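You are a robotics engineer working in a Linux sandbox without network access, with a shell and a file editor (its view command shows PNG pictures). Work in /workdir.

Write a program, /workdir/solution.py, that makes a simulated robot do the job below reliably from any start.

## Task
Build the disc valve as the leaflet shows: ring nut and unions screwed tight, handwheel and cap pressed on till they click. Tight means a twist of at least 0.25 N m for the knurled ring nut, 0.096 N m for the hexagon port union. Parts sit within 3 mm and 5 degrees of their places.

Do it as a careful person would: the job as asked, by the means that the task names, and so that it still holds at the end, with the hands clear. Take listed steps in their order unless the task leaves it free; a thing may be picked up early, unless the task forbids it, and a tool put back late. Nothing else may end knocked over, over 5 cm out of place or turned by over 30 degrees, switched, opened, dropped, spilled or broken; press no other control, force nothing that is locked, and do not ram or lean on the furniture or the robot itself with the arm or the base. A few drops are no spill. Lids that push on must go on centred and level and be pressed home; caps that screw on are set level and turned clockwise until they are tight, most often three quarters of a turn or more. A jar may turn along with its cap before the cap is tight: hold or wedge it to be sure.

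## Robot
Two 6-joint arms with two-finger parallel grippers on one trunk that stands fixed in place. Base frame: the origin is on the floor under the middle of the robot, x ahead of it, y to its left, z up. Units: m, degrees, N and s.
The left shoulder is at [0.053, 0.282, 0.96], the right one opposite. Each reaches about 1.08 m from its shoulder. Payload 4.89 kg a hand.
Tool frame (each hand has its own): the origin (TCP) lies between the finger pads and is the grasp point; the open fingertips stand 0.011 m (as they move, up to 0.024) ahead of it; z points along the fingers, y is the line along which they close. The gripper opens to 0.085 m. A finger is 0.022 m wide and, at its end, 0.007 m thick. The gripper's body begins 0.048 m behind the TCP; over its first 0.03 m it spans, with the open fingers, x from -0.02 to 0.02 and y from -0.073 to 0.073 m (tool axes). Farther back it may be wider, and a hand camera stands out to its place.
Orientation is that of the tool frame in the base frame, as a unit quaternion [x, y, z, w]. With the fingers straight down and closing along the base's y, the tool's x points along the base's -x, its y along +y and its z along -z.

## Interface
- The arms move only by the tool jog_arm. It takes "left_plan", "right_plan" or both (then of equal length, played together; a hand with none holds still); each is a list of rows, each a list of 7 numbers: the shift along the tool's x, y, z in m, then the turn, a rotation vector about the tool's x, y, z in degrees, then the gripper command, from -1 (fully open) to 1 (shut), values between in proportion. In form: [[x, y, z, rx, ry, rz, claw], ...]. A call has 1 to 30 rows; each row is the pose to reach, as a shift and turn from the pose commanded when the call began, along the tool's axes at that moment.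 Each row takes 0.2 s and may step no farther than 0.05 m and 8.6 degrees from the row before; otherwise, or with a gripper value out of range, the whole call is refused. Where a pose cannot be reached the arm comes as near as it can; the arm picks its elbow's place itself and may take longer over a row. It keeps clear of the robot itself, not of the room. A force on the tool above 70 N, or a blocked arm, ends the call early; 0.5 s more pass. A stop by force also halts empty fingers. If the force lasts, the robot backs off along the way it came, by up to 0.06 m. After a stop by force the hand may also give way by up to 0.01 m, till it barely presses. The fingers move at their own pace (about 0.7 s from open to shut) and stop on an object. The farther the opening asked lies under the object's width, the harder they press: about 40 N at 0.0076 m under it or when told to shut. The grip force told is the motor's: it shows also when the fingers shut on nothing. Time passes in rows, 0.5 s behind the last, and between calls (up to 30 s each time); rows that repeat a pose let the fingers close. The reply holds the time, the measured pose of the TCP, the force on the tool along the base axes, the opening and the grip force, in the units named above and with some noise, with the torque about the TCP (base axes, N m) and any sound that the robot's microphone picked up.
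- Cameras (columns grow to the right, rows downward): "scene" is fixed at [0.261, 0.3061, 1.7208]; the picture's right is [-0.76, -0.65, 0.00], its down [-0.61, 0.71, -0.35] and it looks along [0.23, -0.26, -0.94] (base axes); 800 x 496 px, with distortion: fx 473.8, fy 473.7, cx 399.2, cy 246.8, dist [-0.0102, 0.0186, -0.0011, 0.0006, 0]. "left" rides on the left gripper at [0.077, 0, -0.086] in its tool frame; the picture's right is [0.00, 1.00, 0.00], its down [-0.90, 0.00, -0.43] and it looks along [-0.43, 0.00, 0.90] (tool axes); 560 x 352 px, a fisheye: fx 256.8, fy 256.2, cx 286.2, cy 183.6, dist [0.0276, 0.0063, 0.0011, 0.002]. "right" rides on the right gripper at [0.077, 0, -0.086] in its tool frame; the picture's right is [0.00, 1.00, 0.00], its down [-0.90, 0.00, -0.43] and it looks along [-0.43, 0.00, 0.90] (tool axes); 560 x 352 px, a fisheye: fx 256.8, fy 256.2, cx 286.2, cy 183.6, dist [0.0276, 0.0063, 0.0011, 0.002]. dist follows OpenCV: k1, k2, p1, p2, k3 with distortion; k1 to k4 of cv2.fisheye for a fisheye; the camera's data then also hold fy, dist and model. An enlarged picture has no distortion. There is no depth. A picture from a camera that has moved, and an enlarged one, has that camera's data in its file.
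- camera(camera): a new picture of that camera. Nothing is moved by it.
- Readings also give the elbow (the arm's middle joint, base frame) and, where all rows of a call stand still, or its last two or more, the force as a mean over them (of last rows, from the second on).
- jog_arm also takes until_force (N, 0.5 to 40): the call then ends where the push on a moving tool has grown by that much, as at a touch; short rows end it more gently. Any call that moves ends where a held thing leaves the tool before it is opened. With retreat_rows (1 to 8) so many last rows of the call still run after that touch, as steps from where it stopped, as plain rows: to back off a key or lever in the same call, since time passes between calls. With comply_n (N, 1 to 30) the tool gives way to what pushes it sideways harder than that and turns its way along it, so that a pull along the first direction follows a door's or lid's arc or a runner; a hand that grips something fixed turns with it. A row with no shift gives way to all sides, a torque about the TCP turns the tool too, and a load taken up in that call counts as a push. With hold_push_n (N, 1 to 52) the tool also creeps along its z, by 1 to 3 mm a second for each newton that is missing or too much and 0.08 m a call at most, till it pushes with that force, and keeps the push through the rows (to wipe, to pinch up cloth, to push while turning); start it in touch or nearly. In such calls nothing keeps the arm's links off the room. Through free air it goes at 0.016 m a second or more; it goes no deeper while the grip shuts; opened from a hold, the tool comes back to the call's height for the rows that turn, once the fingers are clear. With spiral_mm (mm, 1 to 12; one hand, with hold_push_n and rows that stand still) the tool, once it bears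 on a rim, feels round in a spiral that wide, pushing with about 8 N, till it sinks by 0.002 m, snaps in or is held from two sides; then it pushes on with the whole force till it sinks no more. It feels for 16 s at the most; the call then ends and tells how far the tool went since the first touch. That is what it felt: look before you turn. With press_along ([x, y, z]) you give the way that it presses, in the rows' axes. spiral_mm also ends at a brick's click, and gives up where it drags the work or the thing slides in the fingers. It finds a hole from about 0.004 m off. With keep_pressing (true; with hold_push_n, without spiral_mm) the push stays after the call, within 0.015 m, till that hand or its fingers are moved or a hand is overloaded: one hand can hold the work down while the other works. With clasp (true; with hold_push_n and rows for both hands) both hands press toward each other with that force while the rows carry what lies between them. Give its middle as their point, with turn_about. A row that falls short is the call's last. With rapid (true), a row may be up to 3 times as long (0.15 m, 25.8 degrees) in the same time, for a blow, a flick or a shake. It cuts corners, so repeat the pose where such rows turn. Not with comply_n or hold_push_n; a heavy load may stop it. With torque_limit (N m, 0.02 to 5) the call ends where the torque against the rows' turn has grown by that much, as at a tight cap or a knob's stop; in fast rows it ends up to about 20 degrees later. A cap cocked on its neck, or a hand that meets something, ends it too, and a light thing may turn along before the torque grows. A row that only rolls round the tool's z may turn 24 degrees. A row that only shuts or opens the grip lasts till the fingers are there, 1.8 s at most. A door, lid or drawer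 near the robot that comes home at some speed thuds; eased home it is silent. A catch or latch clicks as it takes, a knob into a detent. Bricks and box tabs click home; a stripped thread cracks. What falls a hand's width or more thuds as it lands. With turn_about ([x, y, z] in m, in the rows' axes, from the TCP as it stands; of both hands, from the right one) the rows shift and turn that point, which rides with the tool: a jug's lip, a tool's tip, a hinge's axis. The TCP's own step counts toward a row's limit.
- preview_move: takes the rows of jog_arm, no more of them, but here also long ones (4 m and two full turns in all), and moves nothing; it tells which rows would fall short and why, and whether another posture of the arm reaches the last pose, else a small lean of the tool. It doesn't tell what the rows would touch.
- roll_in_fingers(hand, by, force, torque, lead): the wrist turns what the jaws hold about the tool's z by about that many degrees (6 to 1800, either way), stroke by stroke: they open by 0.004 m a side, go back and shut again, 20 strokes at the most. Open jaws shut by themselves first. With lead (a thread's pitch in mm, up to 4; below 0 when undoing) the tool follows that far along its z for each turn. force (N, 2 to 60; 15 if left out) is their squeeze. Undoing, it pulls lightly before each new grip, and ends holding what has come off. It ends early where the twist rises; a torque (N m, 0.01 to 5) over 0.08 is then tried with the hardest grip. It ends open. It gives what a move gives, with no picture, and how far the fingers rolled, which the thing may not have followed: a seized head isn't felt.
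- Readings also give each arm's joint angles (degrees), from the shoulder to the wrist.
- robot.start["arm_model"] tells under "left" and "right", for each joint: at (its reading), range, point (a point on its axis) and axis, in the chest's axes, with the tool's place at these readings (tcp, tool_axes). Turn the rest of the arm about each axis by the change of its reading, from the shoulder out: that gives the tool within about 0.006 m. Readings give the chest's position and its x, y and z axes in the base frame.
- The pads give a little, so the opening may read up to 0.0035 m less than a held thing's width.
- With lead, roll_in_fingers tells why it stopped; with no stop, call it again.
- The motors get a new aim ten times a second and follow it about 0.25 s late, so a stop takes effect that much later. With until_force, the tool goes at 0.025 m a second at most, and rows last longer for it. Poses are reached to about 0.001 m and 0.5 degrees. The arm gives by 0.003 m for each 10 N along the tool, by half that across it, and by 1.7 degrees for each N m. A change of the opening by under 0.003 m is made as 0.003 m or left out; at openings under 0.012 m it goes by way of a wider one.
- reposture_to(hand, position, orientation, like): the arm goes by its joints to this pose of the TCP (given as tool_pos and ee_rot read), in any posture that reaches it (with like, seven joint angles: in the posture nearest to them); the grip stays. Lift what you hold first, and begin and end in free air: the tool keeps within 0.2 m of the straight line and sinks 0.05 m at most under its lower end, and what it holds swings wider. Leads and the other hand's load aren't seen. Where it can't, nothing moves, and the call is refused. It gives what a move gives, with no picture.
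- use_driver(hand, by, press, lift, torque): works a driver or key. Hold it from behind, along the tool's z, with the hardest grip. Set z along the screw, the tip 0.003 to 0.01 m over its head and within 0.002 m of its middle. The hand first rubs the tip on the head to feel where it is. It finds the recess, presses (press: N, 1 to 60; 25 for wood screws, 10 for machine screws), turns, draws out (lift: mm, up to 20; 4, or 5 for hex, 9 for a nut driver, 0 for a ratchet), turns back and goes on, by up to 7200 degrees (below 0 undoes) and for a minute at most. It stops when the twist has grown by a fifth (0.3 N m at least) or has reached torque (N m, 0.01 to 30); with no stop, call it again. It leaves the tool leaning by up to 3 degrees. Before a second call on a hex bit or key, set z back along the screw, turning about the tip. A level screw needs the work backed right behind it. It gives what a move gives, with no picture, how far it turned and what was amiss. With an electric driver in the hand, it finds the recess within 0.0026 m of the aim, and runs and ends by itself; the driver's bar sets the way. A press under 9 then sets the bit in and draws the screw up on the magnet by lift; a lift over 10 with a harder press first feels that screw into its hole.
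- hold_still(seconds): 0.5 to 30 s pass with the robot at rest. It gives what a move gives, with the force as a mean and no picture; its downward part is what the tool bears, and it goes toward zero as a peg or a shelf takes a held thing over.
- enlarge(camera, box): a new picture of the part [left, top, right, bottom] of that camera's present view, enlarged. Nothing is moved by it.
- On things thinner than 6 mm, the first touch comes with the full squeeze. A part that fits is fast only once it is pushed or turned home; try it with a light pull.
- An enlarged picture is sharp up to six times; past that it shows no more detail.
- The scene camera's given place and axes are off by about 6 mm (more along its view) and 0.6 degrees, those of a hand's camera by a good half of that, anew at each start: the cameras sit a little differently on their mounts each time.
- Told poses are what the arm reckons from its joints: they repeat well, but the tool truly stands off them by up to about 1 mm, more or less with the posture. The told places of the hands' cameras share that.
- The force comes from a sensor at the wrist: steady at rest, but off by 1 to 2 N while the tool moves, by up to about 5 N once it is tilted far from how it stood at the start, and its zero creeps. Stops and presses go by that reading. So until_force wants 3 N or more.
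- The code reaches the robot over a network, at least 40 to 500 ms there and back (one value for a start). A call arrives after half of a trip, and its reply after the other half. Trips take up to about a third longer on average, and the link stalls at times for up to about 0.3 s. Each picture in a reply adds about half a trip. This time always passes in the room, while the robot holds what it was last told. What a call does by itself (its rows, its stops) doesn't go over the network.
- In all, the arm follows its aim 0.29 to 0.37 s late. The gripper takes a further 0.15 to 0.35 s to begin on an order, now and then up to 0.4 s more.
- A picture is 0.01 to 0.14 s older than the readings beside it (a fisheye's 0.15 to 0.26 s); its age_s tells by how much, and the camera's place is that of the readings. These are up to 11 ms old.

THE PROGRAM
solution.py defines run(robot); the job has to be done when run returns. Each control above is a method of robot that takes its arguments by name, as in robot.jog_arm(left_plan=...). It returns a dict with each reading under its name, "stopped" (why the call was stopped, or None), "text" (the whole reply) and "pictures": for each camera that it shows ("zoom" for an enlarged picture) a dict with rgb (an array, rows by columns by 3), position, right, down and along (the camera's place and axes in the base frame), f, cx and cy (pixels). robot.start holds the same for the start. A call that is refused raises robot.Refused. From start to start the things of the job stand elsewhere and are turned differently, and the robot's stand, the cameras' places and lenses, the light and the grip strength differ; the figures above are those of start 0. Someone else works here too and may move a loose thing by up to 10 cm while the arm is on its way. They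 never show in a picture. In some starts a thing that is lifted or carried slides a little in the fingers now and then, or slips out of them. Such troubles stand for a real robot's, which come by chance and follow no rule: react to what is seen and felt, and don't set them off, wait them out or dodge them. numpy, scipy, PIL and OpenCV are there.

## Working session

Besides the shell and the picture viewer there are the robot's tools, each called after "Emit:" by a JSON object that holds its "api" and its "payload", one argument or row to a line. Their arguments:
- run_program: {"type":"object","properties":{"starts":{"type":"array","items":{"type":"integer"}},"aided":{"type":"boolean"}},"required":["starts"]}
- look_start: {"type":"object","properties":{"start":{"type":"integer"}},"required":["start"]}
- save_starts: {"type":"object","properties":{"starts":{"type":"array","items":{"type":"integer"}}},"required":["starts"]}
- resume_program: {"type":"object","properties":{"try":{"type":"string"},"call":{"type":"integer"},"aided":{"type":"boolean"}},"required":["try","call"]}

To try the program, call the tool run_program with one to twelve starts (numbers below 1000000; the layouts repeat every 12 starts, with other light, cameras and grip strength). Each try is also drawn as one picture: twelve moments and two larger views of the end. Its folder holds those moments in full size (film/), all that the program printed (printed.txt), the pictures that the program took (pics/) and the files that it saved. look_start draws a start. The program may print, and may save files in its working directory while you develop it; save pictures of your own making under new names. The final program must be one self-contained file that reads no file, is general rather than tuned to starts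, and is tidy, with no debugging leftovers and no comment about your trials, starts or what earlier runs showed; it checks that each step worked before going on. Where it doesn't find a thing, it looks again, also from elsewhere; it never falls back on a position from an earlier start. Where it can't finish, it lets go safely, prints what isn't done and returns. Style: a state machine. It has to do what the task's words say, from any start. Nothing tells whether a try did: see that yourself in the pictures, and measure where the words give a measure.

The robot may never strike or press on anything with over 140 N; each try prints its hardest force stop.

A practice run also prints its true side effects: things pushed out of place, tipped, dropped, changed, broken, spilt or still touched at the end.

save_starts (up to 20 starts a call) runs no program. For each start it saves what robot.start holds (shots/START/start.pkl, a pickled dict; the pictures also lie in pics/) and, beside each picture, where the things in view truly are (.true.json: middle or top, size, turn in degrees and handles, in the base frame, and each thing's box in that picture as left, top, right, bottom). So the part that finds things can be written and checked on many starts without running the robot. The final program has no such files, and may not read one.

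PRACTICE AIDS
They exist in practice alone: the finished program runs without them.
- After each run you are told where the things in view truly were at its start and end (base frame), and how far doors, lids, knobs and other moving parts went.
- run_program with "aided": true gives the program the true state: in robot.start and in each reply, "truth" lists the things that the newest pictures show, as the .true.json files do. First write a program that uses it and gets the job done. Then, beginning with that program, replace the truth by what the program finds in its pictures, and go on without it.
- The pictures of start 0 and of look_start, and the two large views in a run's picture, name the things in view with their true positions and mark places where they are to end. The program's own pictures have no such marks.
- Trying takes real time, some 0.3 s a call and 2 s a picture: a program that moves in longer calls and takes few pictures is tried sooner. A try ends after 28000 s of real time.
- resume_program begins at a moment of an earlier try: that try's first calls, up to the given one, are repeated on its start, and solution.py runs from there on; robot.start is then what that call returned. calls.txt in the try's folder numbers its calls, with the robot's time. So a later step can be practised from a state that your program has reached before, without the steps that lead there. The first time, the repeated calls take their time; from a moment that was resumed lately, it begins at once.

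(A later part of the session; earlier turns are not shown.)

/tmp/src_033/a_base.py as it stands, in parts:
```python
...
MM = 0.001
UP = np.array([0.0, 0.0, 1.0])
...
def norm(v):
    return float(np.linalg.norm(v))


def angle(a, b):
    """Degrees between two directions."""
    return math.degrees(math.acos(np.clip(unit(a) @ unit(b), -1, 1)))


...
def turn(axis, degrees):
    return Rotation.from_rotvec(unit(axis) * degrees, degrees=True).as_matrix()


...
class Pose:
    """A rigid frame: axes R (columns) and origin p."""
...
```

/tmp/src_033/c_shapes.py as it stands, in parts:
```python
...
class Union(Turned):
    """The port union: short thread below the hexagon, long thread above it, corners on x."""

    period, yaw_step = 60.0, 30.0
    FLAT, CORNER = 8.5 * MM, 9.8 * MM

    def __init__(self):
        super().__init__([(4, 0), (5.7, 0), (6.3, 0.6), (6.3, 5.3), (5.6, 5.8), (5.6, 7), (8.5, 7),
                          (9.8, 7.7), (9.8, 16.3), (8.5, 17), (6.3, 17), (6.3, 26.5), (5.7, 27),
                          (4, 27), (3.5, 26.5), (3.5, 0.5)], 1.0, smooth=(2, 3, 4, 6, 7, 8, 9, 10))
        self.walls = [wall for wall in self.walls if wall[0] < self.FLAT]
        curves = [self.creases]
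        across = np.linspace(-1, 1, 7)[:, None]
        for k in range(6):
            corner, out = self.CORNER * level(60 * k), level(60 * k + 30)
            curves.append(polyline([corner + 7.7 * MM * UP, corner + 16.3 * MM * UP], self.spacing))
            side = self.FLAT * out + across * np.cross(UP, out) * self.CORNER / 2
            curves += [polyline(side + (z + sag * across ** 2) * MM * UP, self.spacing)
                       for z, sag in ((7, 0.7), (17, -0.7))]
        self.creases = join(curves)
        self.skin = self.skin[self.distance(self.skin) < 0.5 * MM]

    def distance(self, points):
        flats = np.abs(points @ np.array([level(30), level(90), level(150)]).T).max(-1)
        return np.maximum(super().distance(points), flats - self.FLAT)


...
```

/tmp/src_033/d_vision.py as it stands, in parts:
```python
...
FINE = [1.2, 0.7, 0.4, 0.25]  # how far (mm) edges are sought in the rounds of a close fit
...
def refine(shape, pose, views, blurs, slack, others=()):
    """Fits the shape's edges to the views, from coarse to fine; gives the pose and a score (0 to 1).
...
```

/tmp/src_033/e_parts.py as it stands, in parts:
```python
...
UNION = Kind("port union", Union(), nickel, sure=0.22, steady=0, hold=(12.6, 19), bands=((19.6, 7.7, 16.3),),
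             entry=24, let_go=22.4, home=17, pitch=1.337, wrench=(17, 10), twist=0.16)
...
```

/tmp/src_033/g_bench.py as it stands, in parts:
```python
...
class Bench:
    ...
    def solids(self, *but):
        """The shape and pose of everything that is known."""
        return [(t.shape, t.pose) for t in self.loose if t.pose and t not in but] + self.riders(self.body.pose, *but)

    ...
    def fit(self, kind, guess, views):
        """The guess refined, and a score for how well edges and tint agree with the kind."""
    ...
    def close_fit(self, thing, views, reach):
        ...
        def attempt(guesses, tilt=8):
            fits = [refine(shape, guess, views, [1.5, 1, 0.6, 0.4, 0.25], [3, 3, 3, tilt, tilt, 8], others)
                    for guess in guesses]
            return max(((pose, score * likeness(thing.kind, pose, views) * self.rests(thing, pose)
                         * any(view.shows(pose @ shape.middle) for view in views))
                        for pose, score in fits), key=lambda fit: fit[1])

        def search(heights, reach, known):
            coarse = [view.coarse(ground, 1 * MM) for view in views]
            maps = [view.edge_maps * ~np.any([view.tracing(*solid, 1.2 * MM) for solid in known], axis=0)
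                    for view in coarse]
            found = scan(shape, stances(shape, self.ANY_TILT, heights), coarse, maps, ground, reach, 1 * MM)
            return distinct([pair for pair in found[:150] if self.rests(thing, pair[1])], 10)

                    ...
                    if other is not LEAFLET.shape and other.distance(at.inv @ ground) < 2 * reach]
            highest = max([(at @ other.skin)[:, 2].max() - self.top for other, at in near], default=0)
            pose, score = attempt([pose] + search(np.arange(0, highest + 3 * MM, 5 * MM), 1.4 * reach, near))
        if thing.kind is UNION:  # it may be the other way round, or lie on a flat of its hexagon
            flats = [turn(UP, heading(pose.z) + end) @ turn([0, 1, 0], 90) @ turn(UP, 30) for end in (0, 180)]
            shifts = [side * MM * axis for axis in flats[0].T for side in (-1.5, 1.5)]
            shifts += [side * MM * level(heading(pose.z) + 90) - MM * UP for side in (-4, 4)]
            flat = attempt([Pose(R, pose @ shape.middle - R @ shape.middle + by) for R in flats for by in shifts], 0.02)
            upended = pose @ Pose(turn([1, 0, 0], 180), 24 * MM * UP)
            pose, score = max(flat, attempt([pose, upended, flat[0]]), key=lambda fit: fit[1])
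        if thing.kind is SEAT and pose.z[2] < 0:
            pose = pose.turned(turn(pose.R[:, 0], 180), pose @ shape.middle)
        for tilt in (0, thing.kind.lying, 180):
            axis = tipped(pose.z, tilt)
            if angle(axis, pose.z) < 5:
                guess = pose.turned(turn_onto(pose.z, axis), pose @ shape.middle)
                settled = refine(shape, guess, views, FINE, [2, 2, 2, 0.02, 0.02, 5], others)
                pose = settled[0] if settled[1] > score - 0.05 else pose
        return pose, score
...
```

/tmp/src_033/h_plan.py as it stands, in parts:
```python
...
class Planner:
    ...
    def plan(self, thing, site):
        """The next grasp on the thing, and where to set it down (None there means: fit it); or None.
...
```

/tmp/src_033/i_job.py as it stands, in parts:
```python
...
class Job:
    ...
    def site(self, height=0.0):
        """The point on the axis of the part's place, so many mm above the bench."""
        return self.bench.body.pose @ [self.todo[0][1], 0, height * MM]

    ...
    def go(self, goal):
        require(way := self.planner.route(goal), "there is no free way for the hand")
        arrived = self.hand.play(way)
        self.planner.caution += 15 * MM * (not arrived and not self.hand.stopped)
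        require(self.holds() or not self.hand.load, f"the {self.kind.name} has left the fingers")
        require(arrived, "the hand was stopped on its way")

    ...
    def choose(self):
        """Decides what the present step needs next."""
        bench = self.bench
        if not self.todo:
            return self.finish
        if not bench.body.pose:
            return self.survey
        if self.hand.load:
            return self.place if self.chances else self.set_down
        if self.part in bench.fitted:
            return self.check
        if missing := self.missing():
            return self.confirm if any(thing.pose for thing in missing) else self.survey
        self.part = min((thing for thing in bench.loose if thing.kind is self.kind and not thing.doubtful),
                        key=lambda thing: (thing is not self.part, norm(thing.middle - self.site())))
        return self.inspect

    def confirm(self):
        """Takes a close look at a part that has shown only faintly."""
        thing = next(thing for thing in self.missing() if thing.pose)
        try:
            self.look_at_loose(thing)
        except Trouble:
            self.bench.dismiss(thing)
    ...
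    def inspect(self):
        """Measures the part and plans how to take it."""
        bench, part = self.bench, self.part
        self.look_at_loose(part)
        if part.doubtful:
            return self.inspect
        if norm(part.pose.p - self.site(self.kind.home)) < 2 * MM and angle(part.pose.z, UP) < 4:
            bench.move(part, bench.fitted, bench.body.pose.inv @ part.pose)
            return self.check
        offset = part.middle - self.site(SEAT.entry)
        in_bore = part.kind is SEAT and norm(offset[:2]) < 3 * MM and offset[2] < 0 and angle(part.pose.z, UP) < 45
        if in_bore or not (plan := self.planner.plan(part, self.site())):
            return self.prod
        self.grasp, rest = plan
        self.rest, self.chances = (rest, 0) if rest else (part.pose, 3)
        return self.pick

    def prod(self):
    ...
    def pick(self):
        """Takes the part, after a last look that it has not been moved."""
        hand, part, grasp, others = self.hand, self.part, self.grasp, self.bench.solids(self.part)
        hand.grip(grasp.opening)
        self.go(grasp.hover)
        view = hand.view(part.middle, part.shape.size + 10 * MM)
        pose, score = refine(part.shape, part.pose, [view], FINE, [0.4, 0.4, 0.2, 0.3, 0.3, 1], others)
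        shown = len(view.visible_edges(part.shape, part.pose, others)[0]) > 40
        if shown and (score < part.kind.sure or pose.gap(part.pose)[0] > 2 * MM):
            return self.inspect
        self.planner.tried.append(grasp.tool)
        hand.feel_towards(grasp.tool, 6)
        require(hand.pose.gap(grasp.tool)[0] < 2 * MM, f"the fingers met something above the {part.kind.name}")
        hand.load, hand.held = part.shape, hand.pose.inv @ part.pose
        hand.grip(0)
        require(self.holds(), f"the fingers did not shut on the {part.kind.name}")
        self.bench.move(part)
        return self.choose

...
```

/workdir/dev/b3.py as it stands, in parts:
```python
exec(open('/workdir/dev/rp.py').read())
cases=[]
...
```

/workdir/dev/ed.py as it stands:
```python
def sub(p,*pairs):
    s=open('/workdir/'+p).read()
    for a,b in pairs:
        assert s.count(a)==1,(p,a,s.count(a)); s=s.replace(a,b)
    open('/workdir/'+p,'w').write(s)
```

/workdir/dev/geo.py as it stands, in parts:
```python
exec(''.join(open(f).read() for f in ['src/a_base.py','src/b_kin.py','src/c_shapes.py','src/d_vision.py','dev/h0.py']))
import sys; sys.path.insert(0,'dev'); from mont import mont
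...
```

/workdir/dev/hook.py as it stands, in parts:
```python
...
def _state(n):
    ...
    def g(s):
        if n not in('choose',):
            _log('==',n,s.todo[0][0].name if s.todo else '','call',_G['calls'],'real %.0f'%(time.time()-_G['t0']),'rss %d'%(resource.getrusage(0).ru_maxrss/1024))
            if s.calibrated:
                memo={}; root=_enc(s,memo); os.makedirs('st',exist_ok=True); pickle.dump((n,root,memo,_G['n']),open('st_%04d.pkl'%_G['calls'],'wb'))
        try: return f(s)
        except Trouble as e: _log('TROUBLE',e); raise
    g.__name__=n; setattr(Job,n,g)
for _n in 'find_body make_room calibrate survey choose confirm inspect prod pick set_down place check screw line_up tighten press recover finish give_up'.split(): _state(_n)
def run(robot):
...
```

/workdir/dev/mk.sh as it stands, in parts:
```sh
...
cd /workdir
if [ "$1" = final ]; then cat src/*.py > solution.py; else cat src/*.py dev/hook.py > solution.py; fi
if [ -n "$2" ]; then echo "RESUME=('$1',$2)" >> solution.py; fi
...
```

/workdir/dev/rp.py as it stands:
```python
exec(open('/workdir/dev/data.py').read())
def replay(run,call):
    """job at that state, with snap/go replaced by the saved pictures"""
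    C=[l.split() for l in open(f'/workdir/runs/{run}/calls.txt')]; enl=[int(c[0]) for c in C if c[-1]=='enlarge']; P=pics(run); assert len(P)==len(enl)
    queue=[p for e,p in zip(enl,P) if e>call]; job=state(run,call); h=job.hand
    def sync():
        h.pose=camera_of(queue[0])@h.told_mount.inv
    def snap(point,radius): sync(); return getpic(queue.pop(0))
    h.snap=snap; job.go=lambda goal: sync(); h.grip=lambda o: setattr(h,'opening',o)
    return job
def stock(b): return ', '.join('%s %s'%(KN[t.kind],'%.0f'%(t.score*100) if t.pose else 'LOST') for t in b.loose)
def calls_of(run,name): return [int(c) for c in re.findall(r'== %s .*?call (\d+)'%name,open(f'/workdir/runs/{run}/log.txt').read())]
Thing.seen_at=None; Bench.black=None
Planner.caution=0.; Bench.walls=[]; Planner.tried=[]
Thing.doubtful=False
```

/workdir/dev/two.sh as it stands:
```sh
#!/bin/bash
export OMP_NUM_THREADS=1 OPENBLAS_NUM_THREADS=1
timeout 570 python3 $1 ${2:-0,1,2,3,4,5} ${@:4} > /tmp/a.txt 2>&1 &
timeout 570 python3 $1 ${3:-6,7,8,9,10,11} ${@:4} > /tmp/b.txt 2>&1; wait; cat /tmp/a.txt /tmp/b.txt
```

View /tmp/m.jpg

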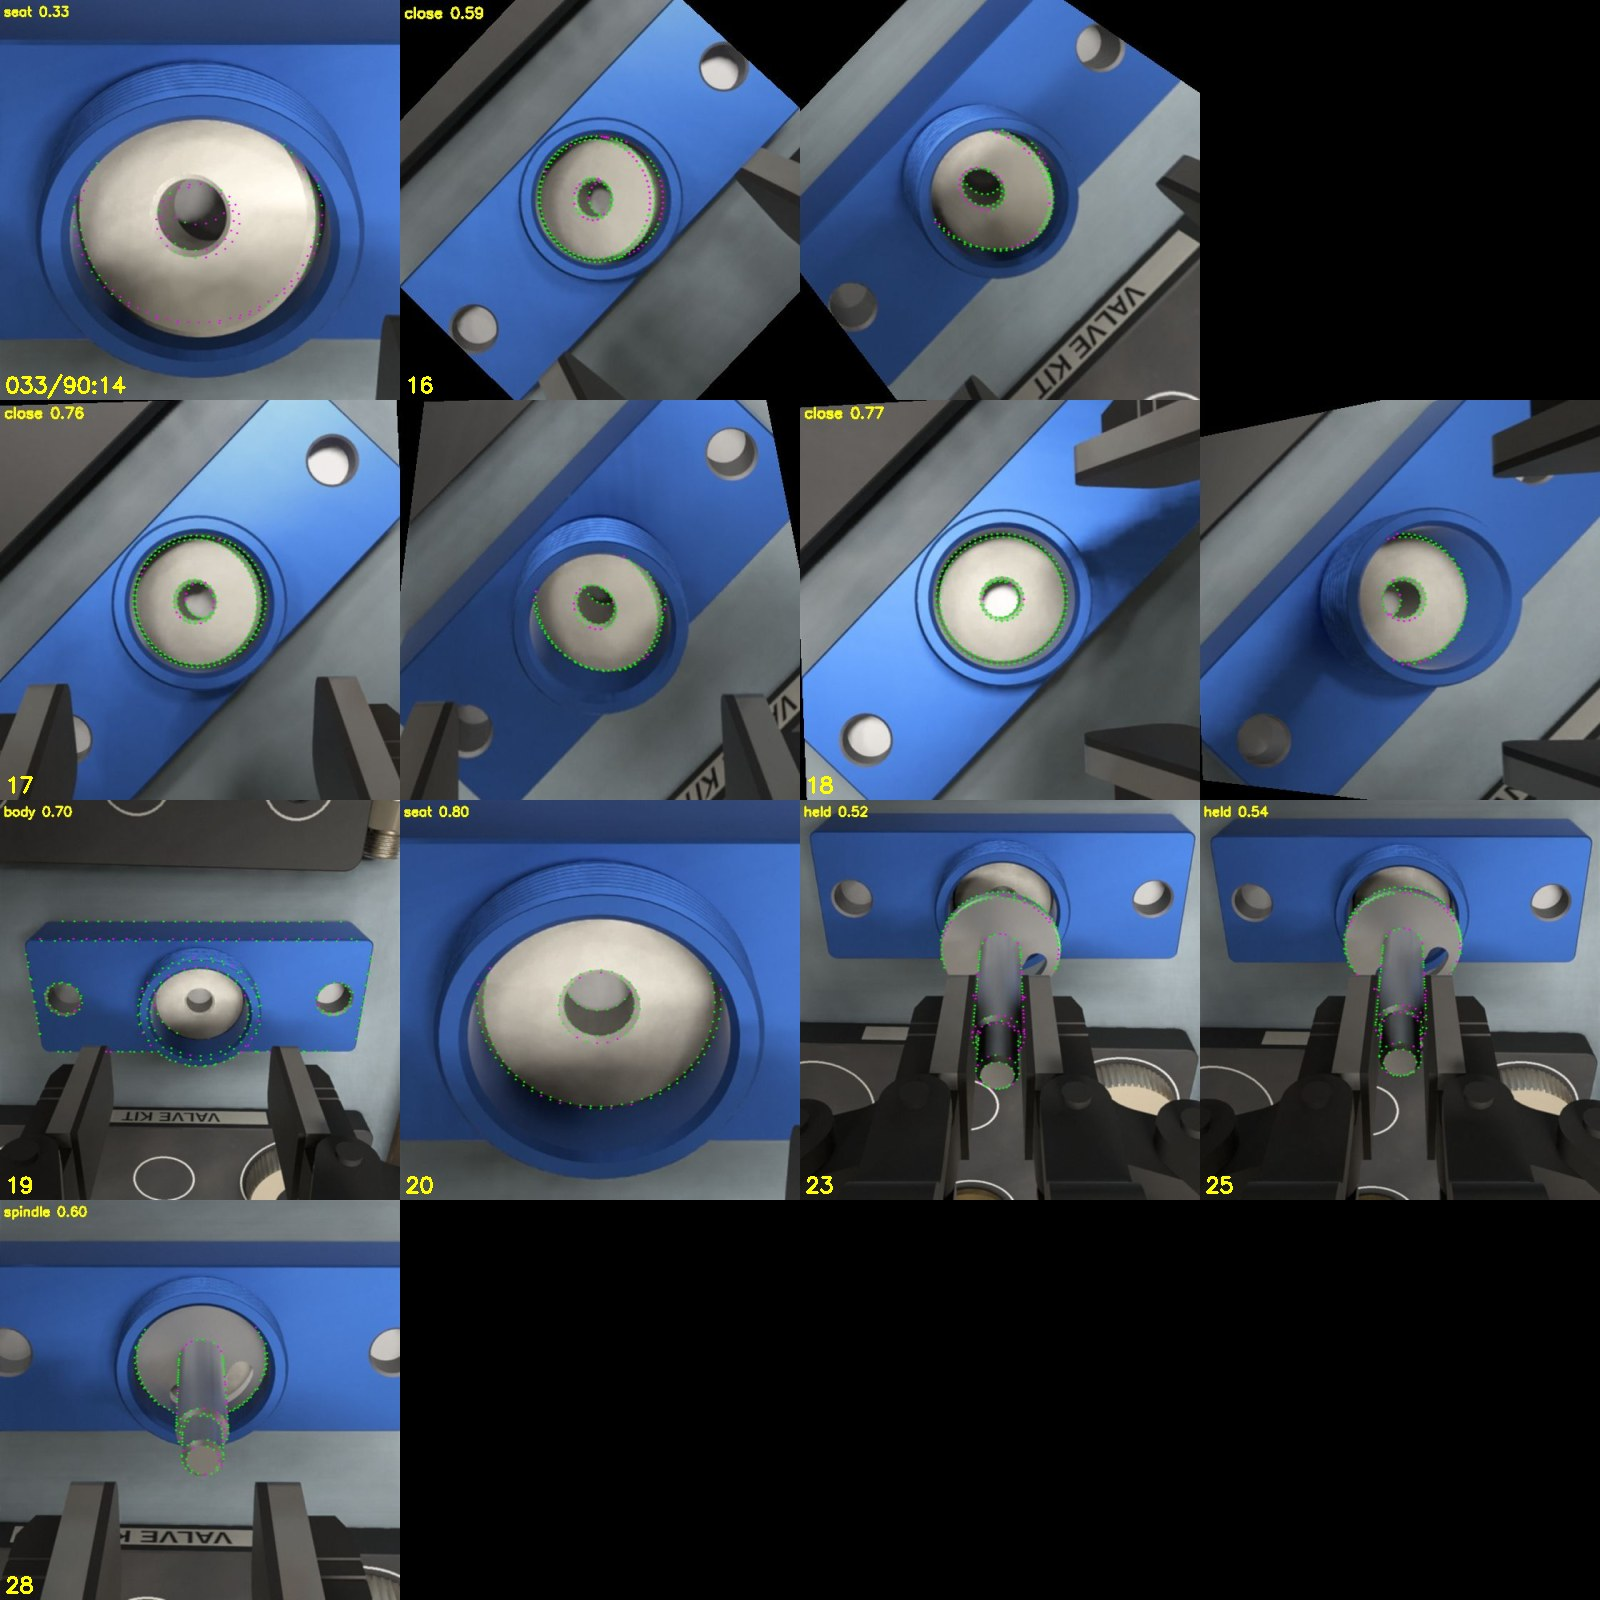

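View /tmp/m2.jpg

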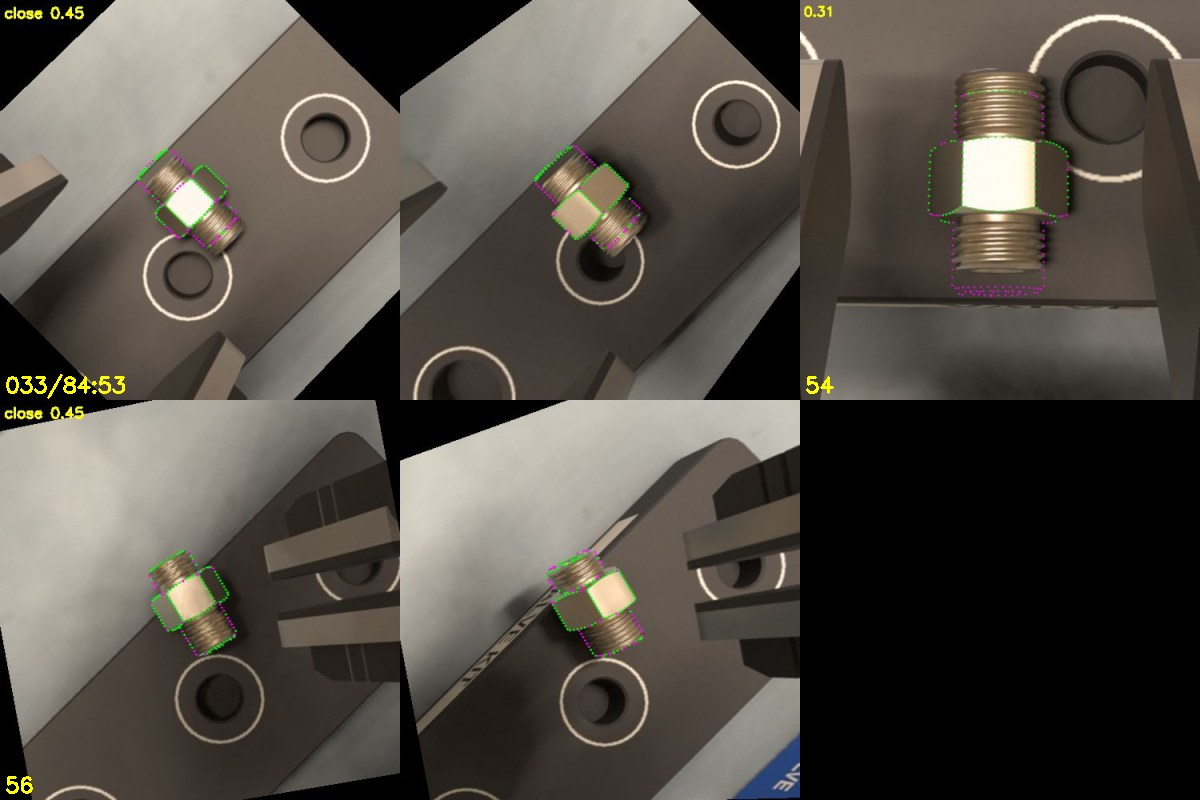

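```bash
cd /workdir; cat > dev/u1.py <<'EOF'
import glob,re,numpy as np
n=0
for f in sorted(glob.glob('/workdir/runs/0[23]*_start*/log.txt')):
    run=f.split('/')[-2]; L=open(f).read().split('\n')
    if run<'026': continue
    for i,l in enumerate(L):
        m=re.search(r'close (\S+) (f\d+) moved \[(.*?)\] tilt (\d+) foot (\S+)\s+true d\[(.*?)\] tilt (\d+)',l)
        if m and '== inspect port union' in L[i-1]:
            d=np.array([float(x) for x in m.group(6).split()]); n+=1
            if 2.1<np.linalg.norm(d)<8 or abs(int(m.group(4))-int(m.group(7)))>20 and np.linalg.norm(d)<8: print(run,L[i-1][-30:],l[8:],'|',[x[8:60] for x in L[i+1:i+4]])
print(n)
EOF
python3 dev/u1.py; echo; for f in runs/03[013]_start*/log.txt; do grep -A1 "== pick port" $f | grep -o "pick 0\.[0-9]*"; done | sort | uniq -c | awk '{printf "%s:%s ",$3,$1}'; cat src/d_vision.py | sed -n 1,330p
```

```text
028_start48 ion call 204 real 1066 rss 369    close 0.39 f049 moved [-0.4  2.2  1.2] tilt 80 foot 15.6  true d[-1.7  1.6  0.8] tilt 90 | ['   plan w20+14 lean 25 rest tilt 0', '= pick port union call 208 real 1078 rss 369', '   pick 0.36 [-0.5 -0.  -0.1] f050']
029_start60 ion call 235 real 1043 rss 482    close 0.48 f054 moved [-3.5  0.8  0. ] tilt 90 foot 15.8  true d[-2.   2.1  0.8] tilt 90 | ['   plan w20+14 lean 45 rest tilt 0', '= pick port union call 239 real 1055 rss 482', '   pick 0.29 [-0.3 -0.1  0.1] f055']
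033_start84 ion call 219 real 1172 rss 369    close 0.45 f053 moved [-3.6  0.7 -1. ] tilt 90 foot 14.9  true d[-1.6  2.5 -0.4] tilt 90 | ['   plan w20+14 lean 45 rest tilt 0', '= pick port union call 223 real 1186 rss 369', '   pick 0.31 [-0.  -0.3 -0. ] f054']
341

0.31:1 0.43:1 0.45:3 0.46:5 0.47:3 0.48:3 0.49:4 0.50:8 0.51:1 0.52:3 0.53:7 0.54:8 0.55:2 0.56:7 0.57:3 0.58:4 0.59:5 0.60:4 0.61:4 0.62:6 0.63:3 0.64:6 0.65:6 0.66:6 0.67:5 0.68:9 0.69:3 0.70:4 0.71:1 0.72:3 

# ---------------------------------------------------------------- pictures and edge fitting

FINE = [1.2, 0.7, 0.4, 0.25]  # how far (mm) edges are sought in the rounds of a close fit


def in_sight(points, eye, solids):
    """Which points have none of the solids between them and the eye."""
    free = np.ones(len(points), bool)
    if not len(points):
        return free
    middle = points.mean(0)
    spread = np.linalg.norm(points - middle, axis=1).max()
    steps = np.geomspace(1.5 * MM, max(norm(eye - middle) - 0.04, 0.02), 28)
    sight = points[:, None] + unit(eye - points)[:, None] * steps[:, None]
    for shape, pose in solids:
        near = np.linalg.norm(sight.mean(0) - pose @ shape.middle, axis=1) < shape.size + spread
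        if near.any():
            free[free] = shape.distance(pose.inv @ sight[free][:, near]).min(1) > -0.3 * MM
    return free


class View:
    """An undistorted picture with its camera's pose, and the things known to stand in it."""

    DIRECTIONS = 12

    def __init__(self, rgb, f, centre, camera, blockers=()):
        self.rgb = np.asarray(rgb, np.float32)
        self.f, self.centre = f, np.asarray(centre, float)
        self.camera, self.blockers = camera, list(blockers)
        tone, light = cv2.GaussianBlur(self.rgb, (0, 0), 0.9), cv2.GaussianBlur(self.rgb, (0, 0), 6) + 24
        self.slopes = [cv2.Sobel(tone, cv2.CV_32F, *d, ksize=3, scale=1 / 8) / light for d in ((1, 0), (0, 1))]
        self.grain = float(np.median(np.linalg.norm(self.slopes[0][::3, ::3], axis=2)))
        self.shown = cv2.erode(np.uint8(self.rgb.max(2) > 0), np.ones((5, 5)), borderValue=0) > 0
        self.smaller = None
        self.black, self.masks = None, {}  # the tints of the kit boards here, and which pixels pass which test

    def coarse(self, point, pixel_size):
        """This view, halved as often as keeps its pixels at that point under the given size."""
        if 2 * self.pixel_size(point) > pixel_size or min(self.rgb.shape[:2]) < 60:
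            return self
        if self.smaller is None:
            rows, columns = (n // 2 for n in self.rgb.shape[:2])
            rgb = self.rgb[:2 * rows, :2 * columns].reshape(rows, 2, columns, 2, 3).mean((1, 3))
            self.smaller = View(rgb, self.f / 2, (self.centre - 0.5) / 2, self.camera)
        self.smaller.camera, self.smaller.blockers = self.camera, self.blockers
        return self.smaller.coarse(point, pixel_size)

    def project(self, points):
        local = self.camera.inv @ points
        return self.f * local[..., :2] / np.maximum(local[..., 2:], 1e-3) + self.centre

    def cells(self, pixels):
        """The rows and columns of these pixels, kept within the picture."""
        return tuple(np.clip(np.round(pixels[..., 1 - k]), 0, self.shown.shape[k] - 1).astype(np.int32)
                     for k in (0, 1))

    def shows(self, point):
        return self.shown[self.cells(self.project(point))] and in_sight(point[None], self.camera.p, self.blockers)[0]

    def pixel_size(self, point):
        return max((self.camera.inv @ point)[2], 0.03) / self.f

    def visible_edges(self, shape, pose, others, most=400):
        """The shape's edge points that this view shows, and their normals in the picture.

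        Of points that fall together in the picture, only the nearest counts.
        """
        eye, size = pose.inv @ self.camera.p, self.pixel_size(pose.p)
        local, tangents = shape.edges(eye)
        pixels = self.project(pose @ local)
        along = self.project(pose @ (local + 1e-4 * tangents)) - pixels
        order = np.argsort(np.linalg.norm(local - eye, axis=1))
        order = order[np.linalg.norm(along[order], axis=1) > 0.3e-4 / size]
        tiles = np.round(pixels[order] / max(1.5, 0.7 * MM / size)) @ [1, 1e4]
        kept = np.sort(order[np.unique(tiles, return_index=True)[1]])
        kept = kept[np.linspace(0, len(kept) - 1, min(most, len(kept))).astype(int)]
        steps = np.geomspace(0.5 * MM, 2 * shape.size, 26)
        sight = local[kept, None] + unit(eye - local[kept])[:, None] * steps[:, None]
        kept = kept[shape.distance(sight).min(1) > -0.1 * MM]
        if others is not None:
            kept = kept[self.shown[self.cells(pixels[kept])]]
            kept = kept[in_sight(pose @ local[kept], self.camera.p, [*self.blockers, *others])]
        return pose @ local[kept], unit(along[kept, ::-1] * [1, -1])

    def strength(self, slope):
        return slope ** 2 / (slope ** 2 + (5 * self.grain + 0.006) ** 2)

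    def edge_maps(self):
        """For each direction of the normal, how much more an edge shows than round about."""
        gx, gy = self.slopes
        xx, xy, yy = (gx * gx).sum(2), (gx * gy).sum(2), (gy * gy).sum(2)
        maps = []
        for k in range(self.DIRECTIONS):
            nx, ny, _ = level(180 * k / self.DIRECTIONS).tolist()
            across = np.maximum(xx * nx * nx + 2 * xy * nx * ny + yy * ny * ny, 0)
            aside, across = xx + yy - across, np.sqrt(across)
            weight = self.strength(across) * np.exp(-aside / (0.35 * across + self.grain) ** 2)
            maps.append((weight - 0.6 * cv2.GaussianBlur(weight, (0, 0), 4)) * self.shown)
        return np.float32(maps)

    def votes(self, maps, shape, pose, shifts):
        """How well the shape's edges lie on the maps when it is shifted in y (rows) and x (columns).

        The view has to look straight down.
        """
        points, normals = self.visible_edges(shape, pose, None, 140)
        moves = (self.f / (self.camera.p[2] - points[:, 2]))[:, None, None] * shifts[:, None] * [1, -1]
        rows, columns = self.cells(self.project(points)[:, None] + moves)
        layers = np.round(np.arctan2(*normals.T[::-1]) / np.pi * self.DIRECTIONS).astype(np.int32) % self.DIRECTIONS
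        rows = (layers[:, None] * maps.shape[1] + rows) * maps.shape[2]
        return sum(maps.take(rows[k:k + 20, :, None] + columns[k:k + 20, None, :]).sum(0)
                   for k in range(0, len(points) + 1, 20)) / (len(points) + 3)

    def outline(self, shape, pose):
        return cv2.convexHull(np.round(self.project(pose @ shape.skin)).astype(np.int32))

    def cover(self, shape, pose):
        """The mask of the pixels within the shape's outline."""
        return cv2.fillConvexPoly(np.zeros(self.shown.shape, np.uint8), self.outline(shape, pose), 1) > 0

    def tints(self):
        """Lightness, warmth and greenness of each pixel."""
        tones = np.log(cv2.medianBlur(np.uint8(np.minimum(self.rgb / 2, 255)), 7) + np.float32(2))
        red, green, blue = np.moveaxis(tones, 2, 0)
        return np.dstack([(red + green + blue) / 3, red - blue, green - (red + blue) / 2])

    def tinted(self, test):
        """The mask of the pixels whose tints, compared with the kit boards', pass the test."""
        if test and self.black is not None and test not in self.masks:
            self.masks[test] = test(*np.moveaxis(self.tints - self.black, 2, 0)) & self.shown
        return self.masks.get(test, self.shown)

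    def tracing(self, shape, pose, within):
        """The mask of the pixels within that distance of the shape's edges."""
        marks = np.ones(self.shown.shape, np.uint8)
        marks[self.cells(self.project(self.visible_edges(shape, pose, None, 2000)[0]))] = 0
        return cv2.distanceTransform(marks, cv2.DIST_L2, 3) * self.pixel_size(pose.p) < within

    def match(self, points, normals, blur):
        """How far (pixels) each edge point should move along its normal, and how sure that is."""
        reach = math.ceil(2.5 * blur) + 1
        offsets = np.arange(-reach, reach + 1, dtype=np.float32)
        grid = (self.project(points)[:, None] + normals[:, None] * offsets[:, None]).astype(np.float32)
        gx, gy = (cv2.remap(s, grid, None, cv2.INTER_LINEAR) for s in self.slopes)
        nx, ny = normals.T[:, :, None, None]
        across = np.linalg.norm(gx * nx + gy * ny, axis=2)
        aside = np.linalg.norm(gy * nx - gx * ny, axis=2)[:, 1:-1]
        before, here, after = across[:, :-2], across[:, 1:-1], across[:, 2:]
        peak = (here > before) & (here >= after)
        offsets = offsets[1:-1] + peak * 0.5 * (before - after) / np.minimum(before - 2 * here + after, -1e-9)
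        weight = peak * self.strength(here) * np.exp(-(aside / (0.35 * here + self.grain)) ** 2
                                                     - 0.5 * (offsets / blur) ** 2)
        return (weight ** 2 * offsets).sum(1) / ((weight ** 2).sum(1) + 1e-12), weight.max(1)


def to_pixels(picture, rays):
    """Where a picture shows these directions of its camera's frame."""
    if picture.get("model") == "fisheye":
        off = np.arctan2(np.hypot(rays[..., 0], rays[..., 1]), rays[..., 2])
        bent = off * (1 + sum(k * off ** (2 * n + 2) for n, k in enumerate(picture["dist"])))
        flat = bent[..., None] * unit(rays[..., :2])
    else:
        flat = rays[..., :2] / np.maximum(rays[..., 2:], 1e-3)
    focal_lengths = np.float32([picture["f"], picture.get("fy", picture["f"])])
    return flat * focal_lengths + np.float32([picture["cx"], picture["cy"]])


def overhead(pictures, camera, target, reach, pixel_size):
    """Joins pictures from one camera pose into a view straight down on the square round the target."""
    down, count = Pose(np.diag([1.0, -1.0, -1.0]), camera.p), round(2 * reach / pixel_size)
    offset = down.inv @ target
    f, centre = offset[2] / pixel_size, count / 2 - offset[:2] / pixel_size
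    grid = np.stack(np.meshgrid(np.arange(count), np.arange(count)), -1) - centre
    rays = np.dstack([grid, np.full((count, count), f)]).astype(np.float32) @ np.float32(down.R.T @ camera.R)
    rgb = np.zeros((count, count, 3), np.float32)
    for picture in pictures:
        pixels = to_pixels(picture, rays).astype(np.float32)
        tile = cv2.remap(np.float32(picture["rgb"]) + 1, pixels, None, cv2.INTER_LINEAR)
        inset = np.minimum(pixels, np.float32(picture["rgb"].shape[1::-1]) - 1 - pixels).min(2)
        both = (inset > 0) & (rgb[..., 1] > 0)
        if both.sum() > 1000:
            tile *= np.median(rgb[both][::7] / tile[both][::7], axis=0)
        share = np.where(both, np.minimum(inset / 25, 1), inset > 0)[..., None]
        rgb += share * (tile - rgb)
    return View(rgb, f, centre, down)


def stances(shape, tilts, heights):
    """Poses of the shape with its middle over the origin and its lowest point at one of the heights."""
    step = min(15.0, math.degrees(5 * MM / shape.size))
    poses = []
    for tilt in tilts:
        sine = math.sin(math.radians(tilt))
        yaws = np.linspace(0, 360, max(1, math.ceil(360 * sine / step - 0.01)), endpoint=False)
        spins = np.arange(0, shape.period, shape.yaw_step) if shape.period else [0]
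        for yaw, spin in itertools.product(yaws, spins):
            R = turn(UP, yaw) @ turn([0, 1, 0], tilt) @ turn(UP, spin)
            x, y, _ = R @ shape.middle
            poses += [Pose(R, [-x, -y, height - (shape.skin @ R[2]).min()]) for height in heights]
    return poses


def busy_spots(views, maps, size, ground, reach, count):
    """The places at which the views' maps hold edges of many directions within a ball of this size."""
    step = 2 * MM
    line = np.arange(-reach, reach, step)
    places = ground + np.stack(np.meshgrid(line, line, [14 * MM]), -1)[:, :, 0]
    total, witnesses = np.zeros(places.shape[:2]), np.zeros(places.shape[:2])
    for view, layers in zip(views, maps):
        layers = np.array([cv2.GaussianBlur(np.maximum(layer, 0), (0, 0), 0.5 * size / view.pixel_size(ground))
                           for layer in layers])
        cells = view.cells(view.project(places))
        layers = layers[:, cells[0], cells[1]]
        aligned = sum(np.exp(2j * np.pi * k / len(layers)) * layer for k, layer in enumerate(layers))
        total += (layers.sum(0) - np.abs(aligned)) * view.shown[cells]
        witnesses += view.shown[cells]
    total /= np.maximum(witnesses, 1)
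    peaks = (total == ndimage.maximum_filter(total, round(2 * size / step))) & (total > 0.1 * total.max())
    return places[peaks][np.argsort(-total[peaks])[:count]] - 14 * MM * UP


def scan(shape, poses, views, maps, spot, reach, step):
    """Each pose's best placing within reach of the spot, with its votes: the best first."""
    shifts = np.arange(-reach, reach + step / 2, step)
    found = []
    for pose in poses:
        votes = sum(view.votes(layers, shape, pose.shifted(spot), shifts) for view, layers in zip(views, maps))
        row, column = np.unravel_index(votes.argmax(), votes.shape)
        found.append((votes[row, column], pose.shifted(spot + [shifts[column], shifts[row], 0])))
    return sorted(found, key=lambda pair: -pair[0])


def distinct(found, count):
    """The first few poses of a scan that differ in their axes."""
    best = []
    for _, pose in found:
        if len(best) < count and all(angle(other.z, pose.z) > 25 for other in best):
            best.append(pose)
    return best


def refine(shape, pose, views, blurs, slack, others=()):
    """Fits the shape's edges to the views, from coarse to fine; gives the pose and a score (0 to 1).

    blurs (mm) tell how far edges are sought in each round. slack holds the spread that is expected
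    round the prior pose: in mm along the three axes, then in degrees about them.
    """
    prior = pose
    stiffness = np.diag(1 / (np.array(slack) * ([MM] * 3 + [math.radians(1)] * 3)) ** 2)
    for blur in blurs:
        sights = [view.coarse(pose @ shape.middle, blur * MM / 1.2) for view in views]
        sights = [(view, *view.visible_edges(shape, pose, others)) for view in sights]
        sights = [(view, pose.inv @ points, normals) for view, points, normals in sights if len(points) > 10]
        if not sights:
            return pose, 0.0
        for _ in range(3):
            middle = pose @ shape.middle
            drift = np.concatenate([middle - prior @ shape.middle,
                                    Rotation.from_matrix(pose.R @ prior.R.T).as_rotvec()])
            matrix, vector, weights = stiffness.copy(), -stiffness @ drift, []
            for view, local, normals in sights:
                points, size = pose @ local, view.pixel_size(middle)
                width = max(1.2, blur * MM / size)
                pull, weight = view.match(points, normals, width)
                seen = view.camera.inv @ points
                slope = np.column_stack([normals, -np.sum(normals * seen[:, :2], 1) / seen[:, 2]])
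                slope = (view.f * slope / seen[:, 2:]) @ view.camera.R.T
                rows = np.hstack([slope, np.cross(points - middle, slope)])
                trust = weight * 40 / len(points) / max(0.5 * width, 0.1 * MM / size) ** 2
                matrix += rows.T @ (rows * trust[:, None])
                vector += rows.T @ (pull * trust)
                weights.append(weight)
            step = np.linalg.solve(matrix, vector)
            pose = pose.turned(Rotation.from_rotvec(step[3:]).as_matrix(), middle).shifted(step[:3])
    weights = np.concatenate(weights)
    thirds = np.clip(np.concatenate([local[:, 2] for _, local, _ in sights]) * 3 // shape.height, 0, 2)
    means = [(weights[thirds == k].sum() + 8 * weights.mean()) / ((thirds == k).sum() + 8) for k in range(3)]
    return pose, float(0.7 * weights.mean() + 0.3 * min(means))


def best_fit(shape, guesses, views, blurs, slack, others=()):
    """The best that comes of refining each of the guesses."""
    return max((refine(shape, guess, views, blurs, slack, others) for guess in guesses), key=lambda fit: fit[1])


def blue_spots(view, height):
    """Where a view straight down shows blue patches at that height, those of the valve body's size first."""
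    tones = np.log(cv2.GaussianBlur(view.rgb, (0, 0), 1) + 8)
    red, green, blue = np.moveaxis(tones - np.median(tones[view.shown], axis=0), 2, 0)
    scale, rated = (view.camera.p[2] - height) / view.f, []
    for least in (0.5, 0.8, 1.1):
        mask = np.uint8((blue - red > least) & (blue - green > 0.4 * least))
        for outline in cv2.findContours(mask, cv2.RETR_EXTERNAL, cv2.CHAIN_APPROX_SIMPLE)[0]:
            middle, sides, _ = cv2.minAreaRect(outline)
            misfit = np.abs(np.log((np.sort(sides) + 1) * scale / [0.055, 0.135])).sum()
            rated.append((misfit, view.camera @ (scale * np.array([*(middle - view.centre), view.f]))))
    spots = []
    for misfit, spot in sorted(rated, key=lambda pair: pair[0]):
        if misfit < 1.2 and all(norm(spot - other) > 40 * MM for other in spots):
            spots.append(spot)
    return spots[:4]


def solve_mount(mount, sightings, marks):
    """The camera's pose on the hand, from (tool pose, pose in the camera) pairs of one thing."""
    thing = sightings[0][0] @ mount @ sightings[0][1]

    def misses(x):
        there = thing.nudged(x[6:]) @ marks
        gaps = [((tool @ mount.nudged(x[:6]) @ seen) @ marks - there).ravel() for tool, seen in sightings]
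        return np.concatenate(gaps + [0.05 * x[:3], 0.03 * x[3:6]]) / MM

    answer = optimize.least_squares(misses, np.zeros(12), loss="soft_l1", f_scale=0.3, x_scale=MM)
    return mount.nudged(answer.x[:6]), thing.nudged(answer.x[6:]), float(np.sqrt(np.mean(answer.fun ** 2)))


def solve_camera(camera, points, rays):
    """The camera's pose, near the given one, from which the points lie on these rays of its frame."""
    def misses(x):
        local = camera.nudged(x).inv @ points
        return np.concatenate([np.cross(local, rays).ravel(), 0.4 * x[:3], 0.06 * x[3:]]) / MM

    return camera.nudged(optimize.least_squares(misses, np.zeros(6), loss="soft_l1", f_scale=0.5, x_scale=MM).x)
```

```bash
cd /workdir; cat > dev/u2.py <<'EOF'
exec(open('/workdir/dev/rp.py').read())
cases=[]
for f in sorted(glob.glob('/workdir/runs/03[013]_start*/log.txt'))+['/workdir/runs/029_start60/log.txt','/workdir/runs/028_start48/log.txt']:
    run=f.split('/')[-2]
    cases+=[(run,int(c)) for c in re.findall(r'== pick port union call (\d+)',open(f).read())][:8]
out=[]
for run,call in cases[int(sys.argv[1])::2]:
    try: job=replay(run,call)
    except Exception as e: print(run,'skip',repr(e)[:50]); continue
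    h,part=job.hand,job.part; h.opening=job.grasp.opening; job.go(None); others=job.bench.solids(part)
    view=h.view(part.middle,part.shape.size+10*MM); sl=[.4,.4,.2,.3,.3,1]
    a=refine(part.shape,part.pose,[view],FINE,sl,others)
    b=refine(part.shape,a[0]@Pose(turn([1,0,0],180),24*MM*UP),[view],FINE,sl,others)
    out.append((b[1]-a[1],run,call,a[1],angle(part.pose.z,UP)))
for o in sorted(out)[::-1][:9]: print('%.2f %s %d %.2f tilt %.0f'%o)
print(len(out),np.percentile([o[0] for o in out],[10,50,90]))
EOF
dev/two.sh dev/u2.py 0 1; grep -A22 "call 235" runs/029_start60/log.txt | cut -c1-140
```

```text
0.14 033_start84 223 0.33 tilt 90
-0.01 031_start74 223 0.44 tilt 90
-0.07 028_start48 208 0.35 tilt 80
-0.08 030_start69 314 0.62 tilt 90
-0.09 033_start85 356 0.43 tilt 90
-0.09 031_start80 204 0.51 tilt 90
-0.10 033_start89 331 0.49 tilt 90
-0.10 033_start88 214 0.47 tilt 90
-0.11 031_start75 232 0.46 tilt 90
72 [-0.2497 -0.1924 -0.1015]
0.29 029_start60 239 0.28 tilt 90
-0.09 030_start73 368 0.51 tilt 90
-0.09 033_start85 236 0.45 tilt 90
-0.10 030_start65 320 0.47 tilt 90
-0.11 031_start74 208 0.45 tilt 90
-0.11 031_start76 197 0.45 tilt 90
-0.12 031_start77 336 0.46 tilt 90
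-0.12 030_start65 211 0.47 tilt 90
-0.12 030_start69 198 0.48 tilt 90
71 [-0.2552 -0.2044 -0.1219]
 521.1 == inspect port union call 235 real 1043 rss 482
 526.0     close 0.48 f054 moved [-3.5  0.8  0. ] tilt 90 foot 15.8  true d[-2.   2.1  0.8] tilt 90
 526.0     plan w20+14 lean 45 rest tilt 0
 526.0 == pick port union call 239 real 1055 rss 482
 536.4     pick 0.29 [-0.3 -0.1  0.1] f055
 540.8     feel False [0.2 0.3 0.1] F [-1.1  0.7  0.2]
 542.4 == set_down port union call 244 real 1072 rss 482
 547.5     held True 0.63 f056 [-0.9  0.1  1.5] 2.4 deg w 19.7  true d[-0.7 -0.2  1.3] tilt 180
 553.1    ! jog_arm stopped in row 5 (left hand): the force on the tool changed by as much as was asked; the commanded pose now li
 553.1     feel True [ 0.2 -0.   3.6] F [-1.   0.9  0.3]
 556.8 == inspect port union call 250 real 1094 rss 482
 561.8     close 0.62 f057 moved [-0.2 -0.5 -2.1] tilt 180 foot 15.6  true d[-0.6 -0.   0.2] tilt 180
 561.8     plan w20+14 lean 35 rest tilt 90
 561.8 == pick port union call 254 real 1107 rss 482
 572.5     pick 0.62 [-0.3 -0.   0.2] f058
 576.6     feel False [ 0.  -0.   0.2] F [0.5 0.1 0.1]
 578.4 == set_down port union call 259 real 1125 rss 482
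 582.9     held True 0.50 f059 [-0.5  0.  -0.1] 0.6 deg w 17.1  true d[-0.3 -0.1 -0.4] tilt 90
 587.6    ! jog_arm stopped in row 5 (left hand): the force on the tool changed by as much as was asked; the commanded pose now li
 587.6     feel True [0.5 0.2 1.5] F [-1.4  1.  -0.5]
 591.2 == inspect port union call 265 real 1153 rss 482
 596.6     close 0.56 f060 moved [-3.4  3.5 -1.2] tilt 90 foot 15.2  true d[-0.5  0.1  0.2] tilt 90
 596.6     plan w20+14 lean 40 rest tilt 0
```

```bash
cd /workdir; cat > /tmp/e3.py <<'EOF'
exec(open('/workdir/dev/ed.py').read())
sub('src/c_shapes.py',
('''    FLAT, CORNER = 8.5 * MM, 9.8 * MM
''','''    FLAT, CORNER = 8.5 * MM, 9.8 * MM
    UPENDED = Pose(turn([1, 0, 0], 180), 24 * MM * UP)  # end for end, with the hexagon where it was
'''))
sub('src/g_bench.py',
('''            upended = pose @ Pose(turn([1, 0, 0], 180), 24 * MM * UP)
            pose, score = max(flat, attempt([pose, upended, flat[0]]), key=lambda fit: fit[1])
''','''            pose, score = max(flat, attempt([pose, pose @ Union.UPENDED, flat[0]]), key=lambda fit: fit[1])
'''))
sub('src/i_job.py',
('''        """Measures the part and plans how to take it."""''','''        """Measures the part, and tells from how it lies what to do with it."""'''),
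('''        if in_bore or not (plan := self.planner.plan(part, self.site())):
            return self.prod
        self.grasp, rest = plan
        self.rest, self.chances = (rest, 0) if rest else (part.pose, 3)
        return self.pick
''','''        return self.prod if in_bore else self.plan_grasp

    def plan_grasp(self):
        """Plans how to take the part, and whether to fit it then or to set it down in a better pose."""
        if not (plan := self.planner.plan(self.part, self.site())):
            return self.prod
        self.grasp, rest = plan
        self.rest, self.chances = (rest, 0) if rest else (self.part.pose, 3)
        return self.pick
'''),
('''        """Takes the part, after a last look that it has not been moved."""''','''        """Takes the part, after a last look that it has not been moved and lies that way round."""'''),
('''        pose, score = refine(part.shape, part.pose, [view], FINE, [0.4, 0.4, 0.2, 0.3, 0.3, 1], others)
''','''        slack = [0.4, 0.4, 0.2, 0.3, 0.3, 1]
        pose, score = refine(part.shape, part.pose, [view], FINE, slack, others)
'''),
('''            return self.inspect
        self.planner.tried.append(grasp.tool)
''','''            return self.inspect
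        if shown and part.kind is UNION:
            upended, better = refine(part.shape, pose @ Union.UPENDED, [view], FINE, slack, others)
            if better > score + 0.05:
                part.pose = upended
                return self.plan_grasp
        self.planner.tried.append(grasp.tool)
'''))
sub('dev/hook.py',("if n not in('choose',):","if n not in('choose','plan_grasp'):"),("inspect prod pick","inspect plan_grasp prod pick"))
EOF
python3 /tmp/e3.py; dev/mk.sh; awk 'length>120{print FILENAME": "FNR}' src/*.py; rm -rf /tmp/src_034; cp -r src /tmp/src_034
```

```text
2438 solution.py
```

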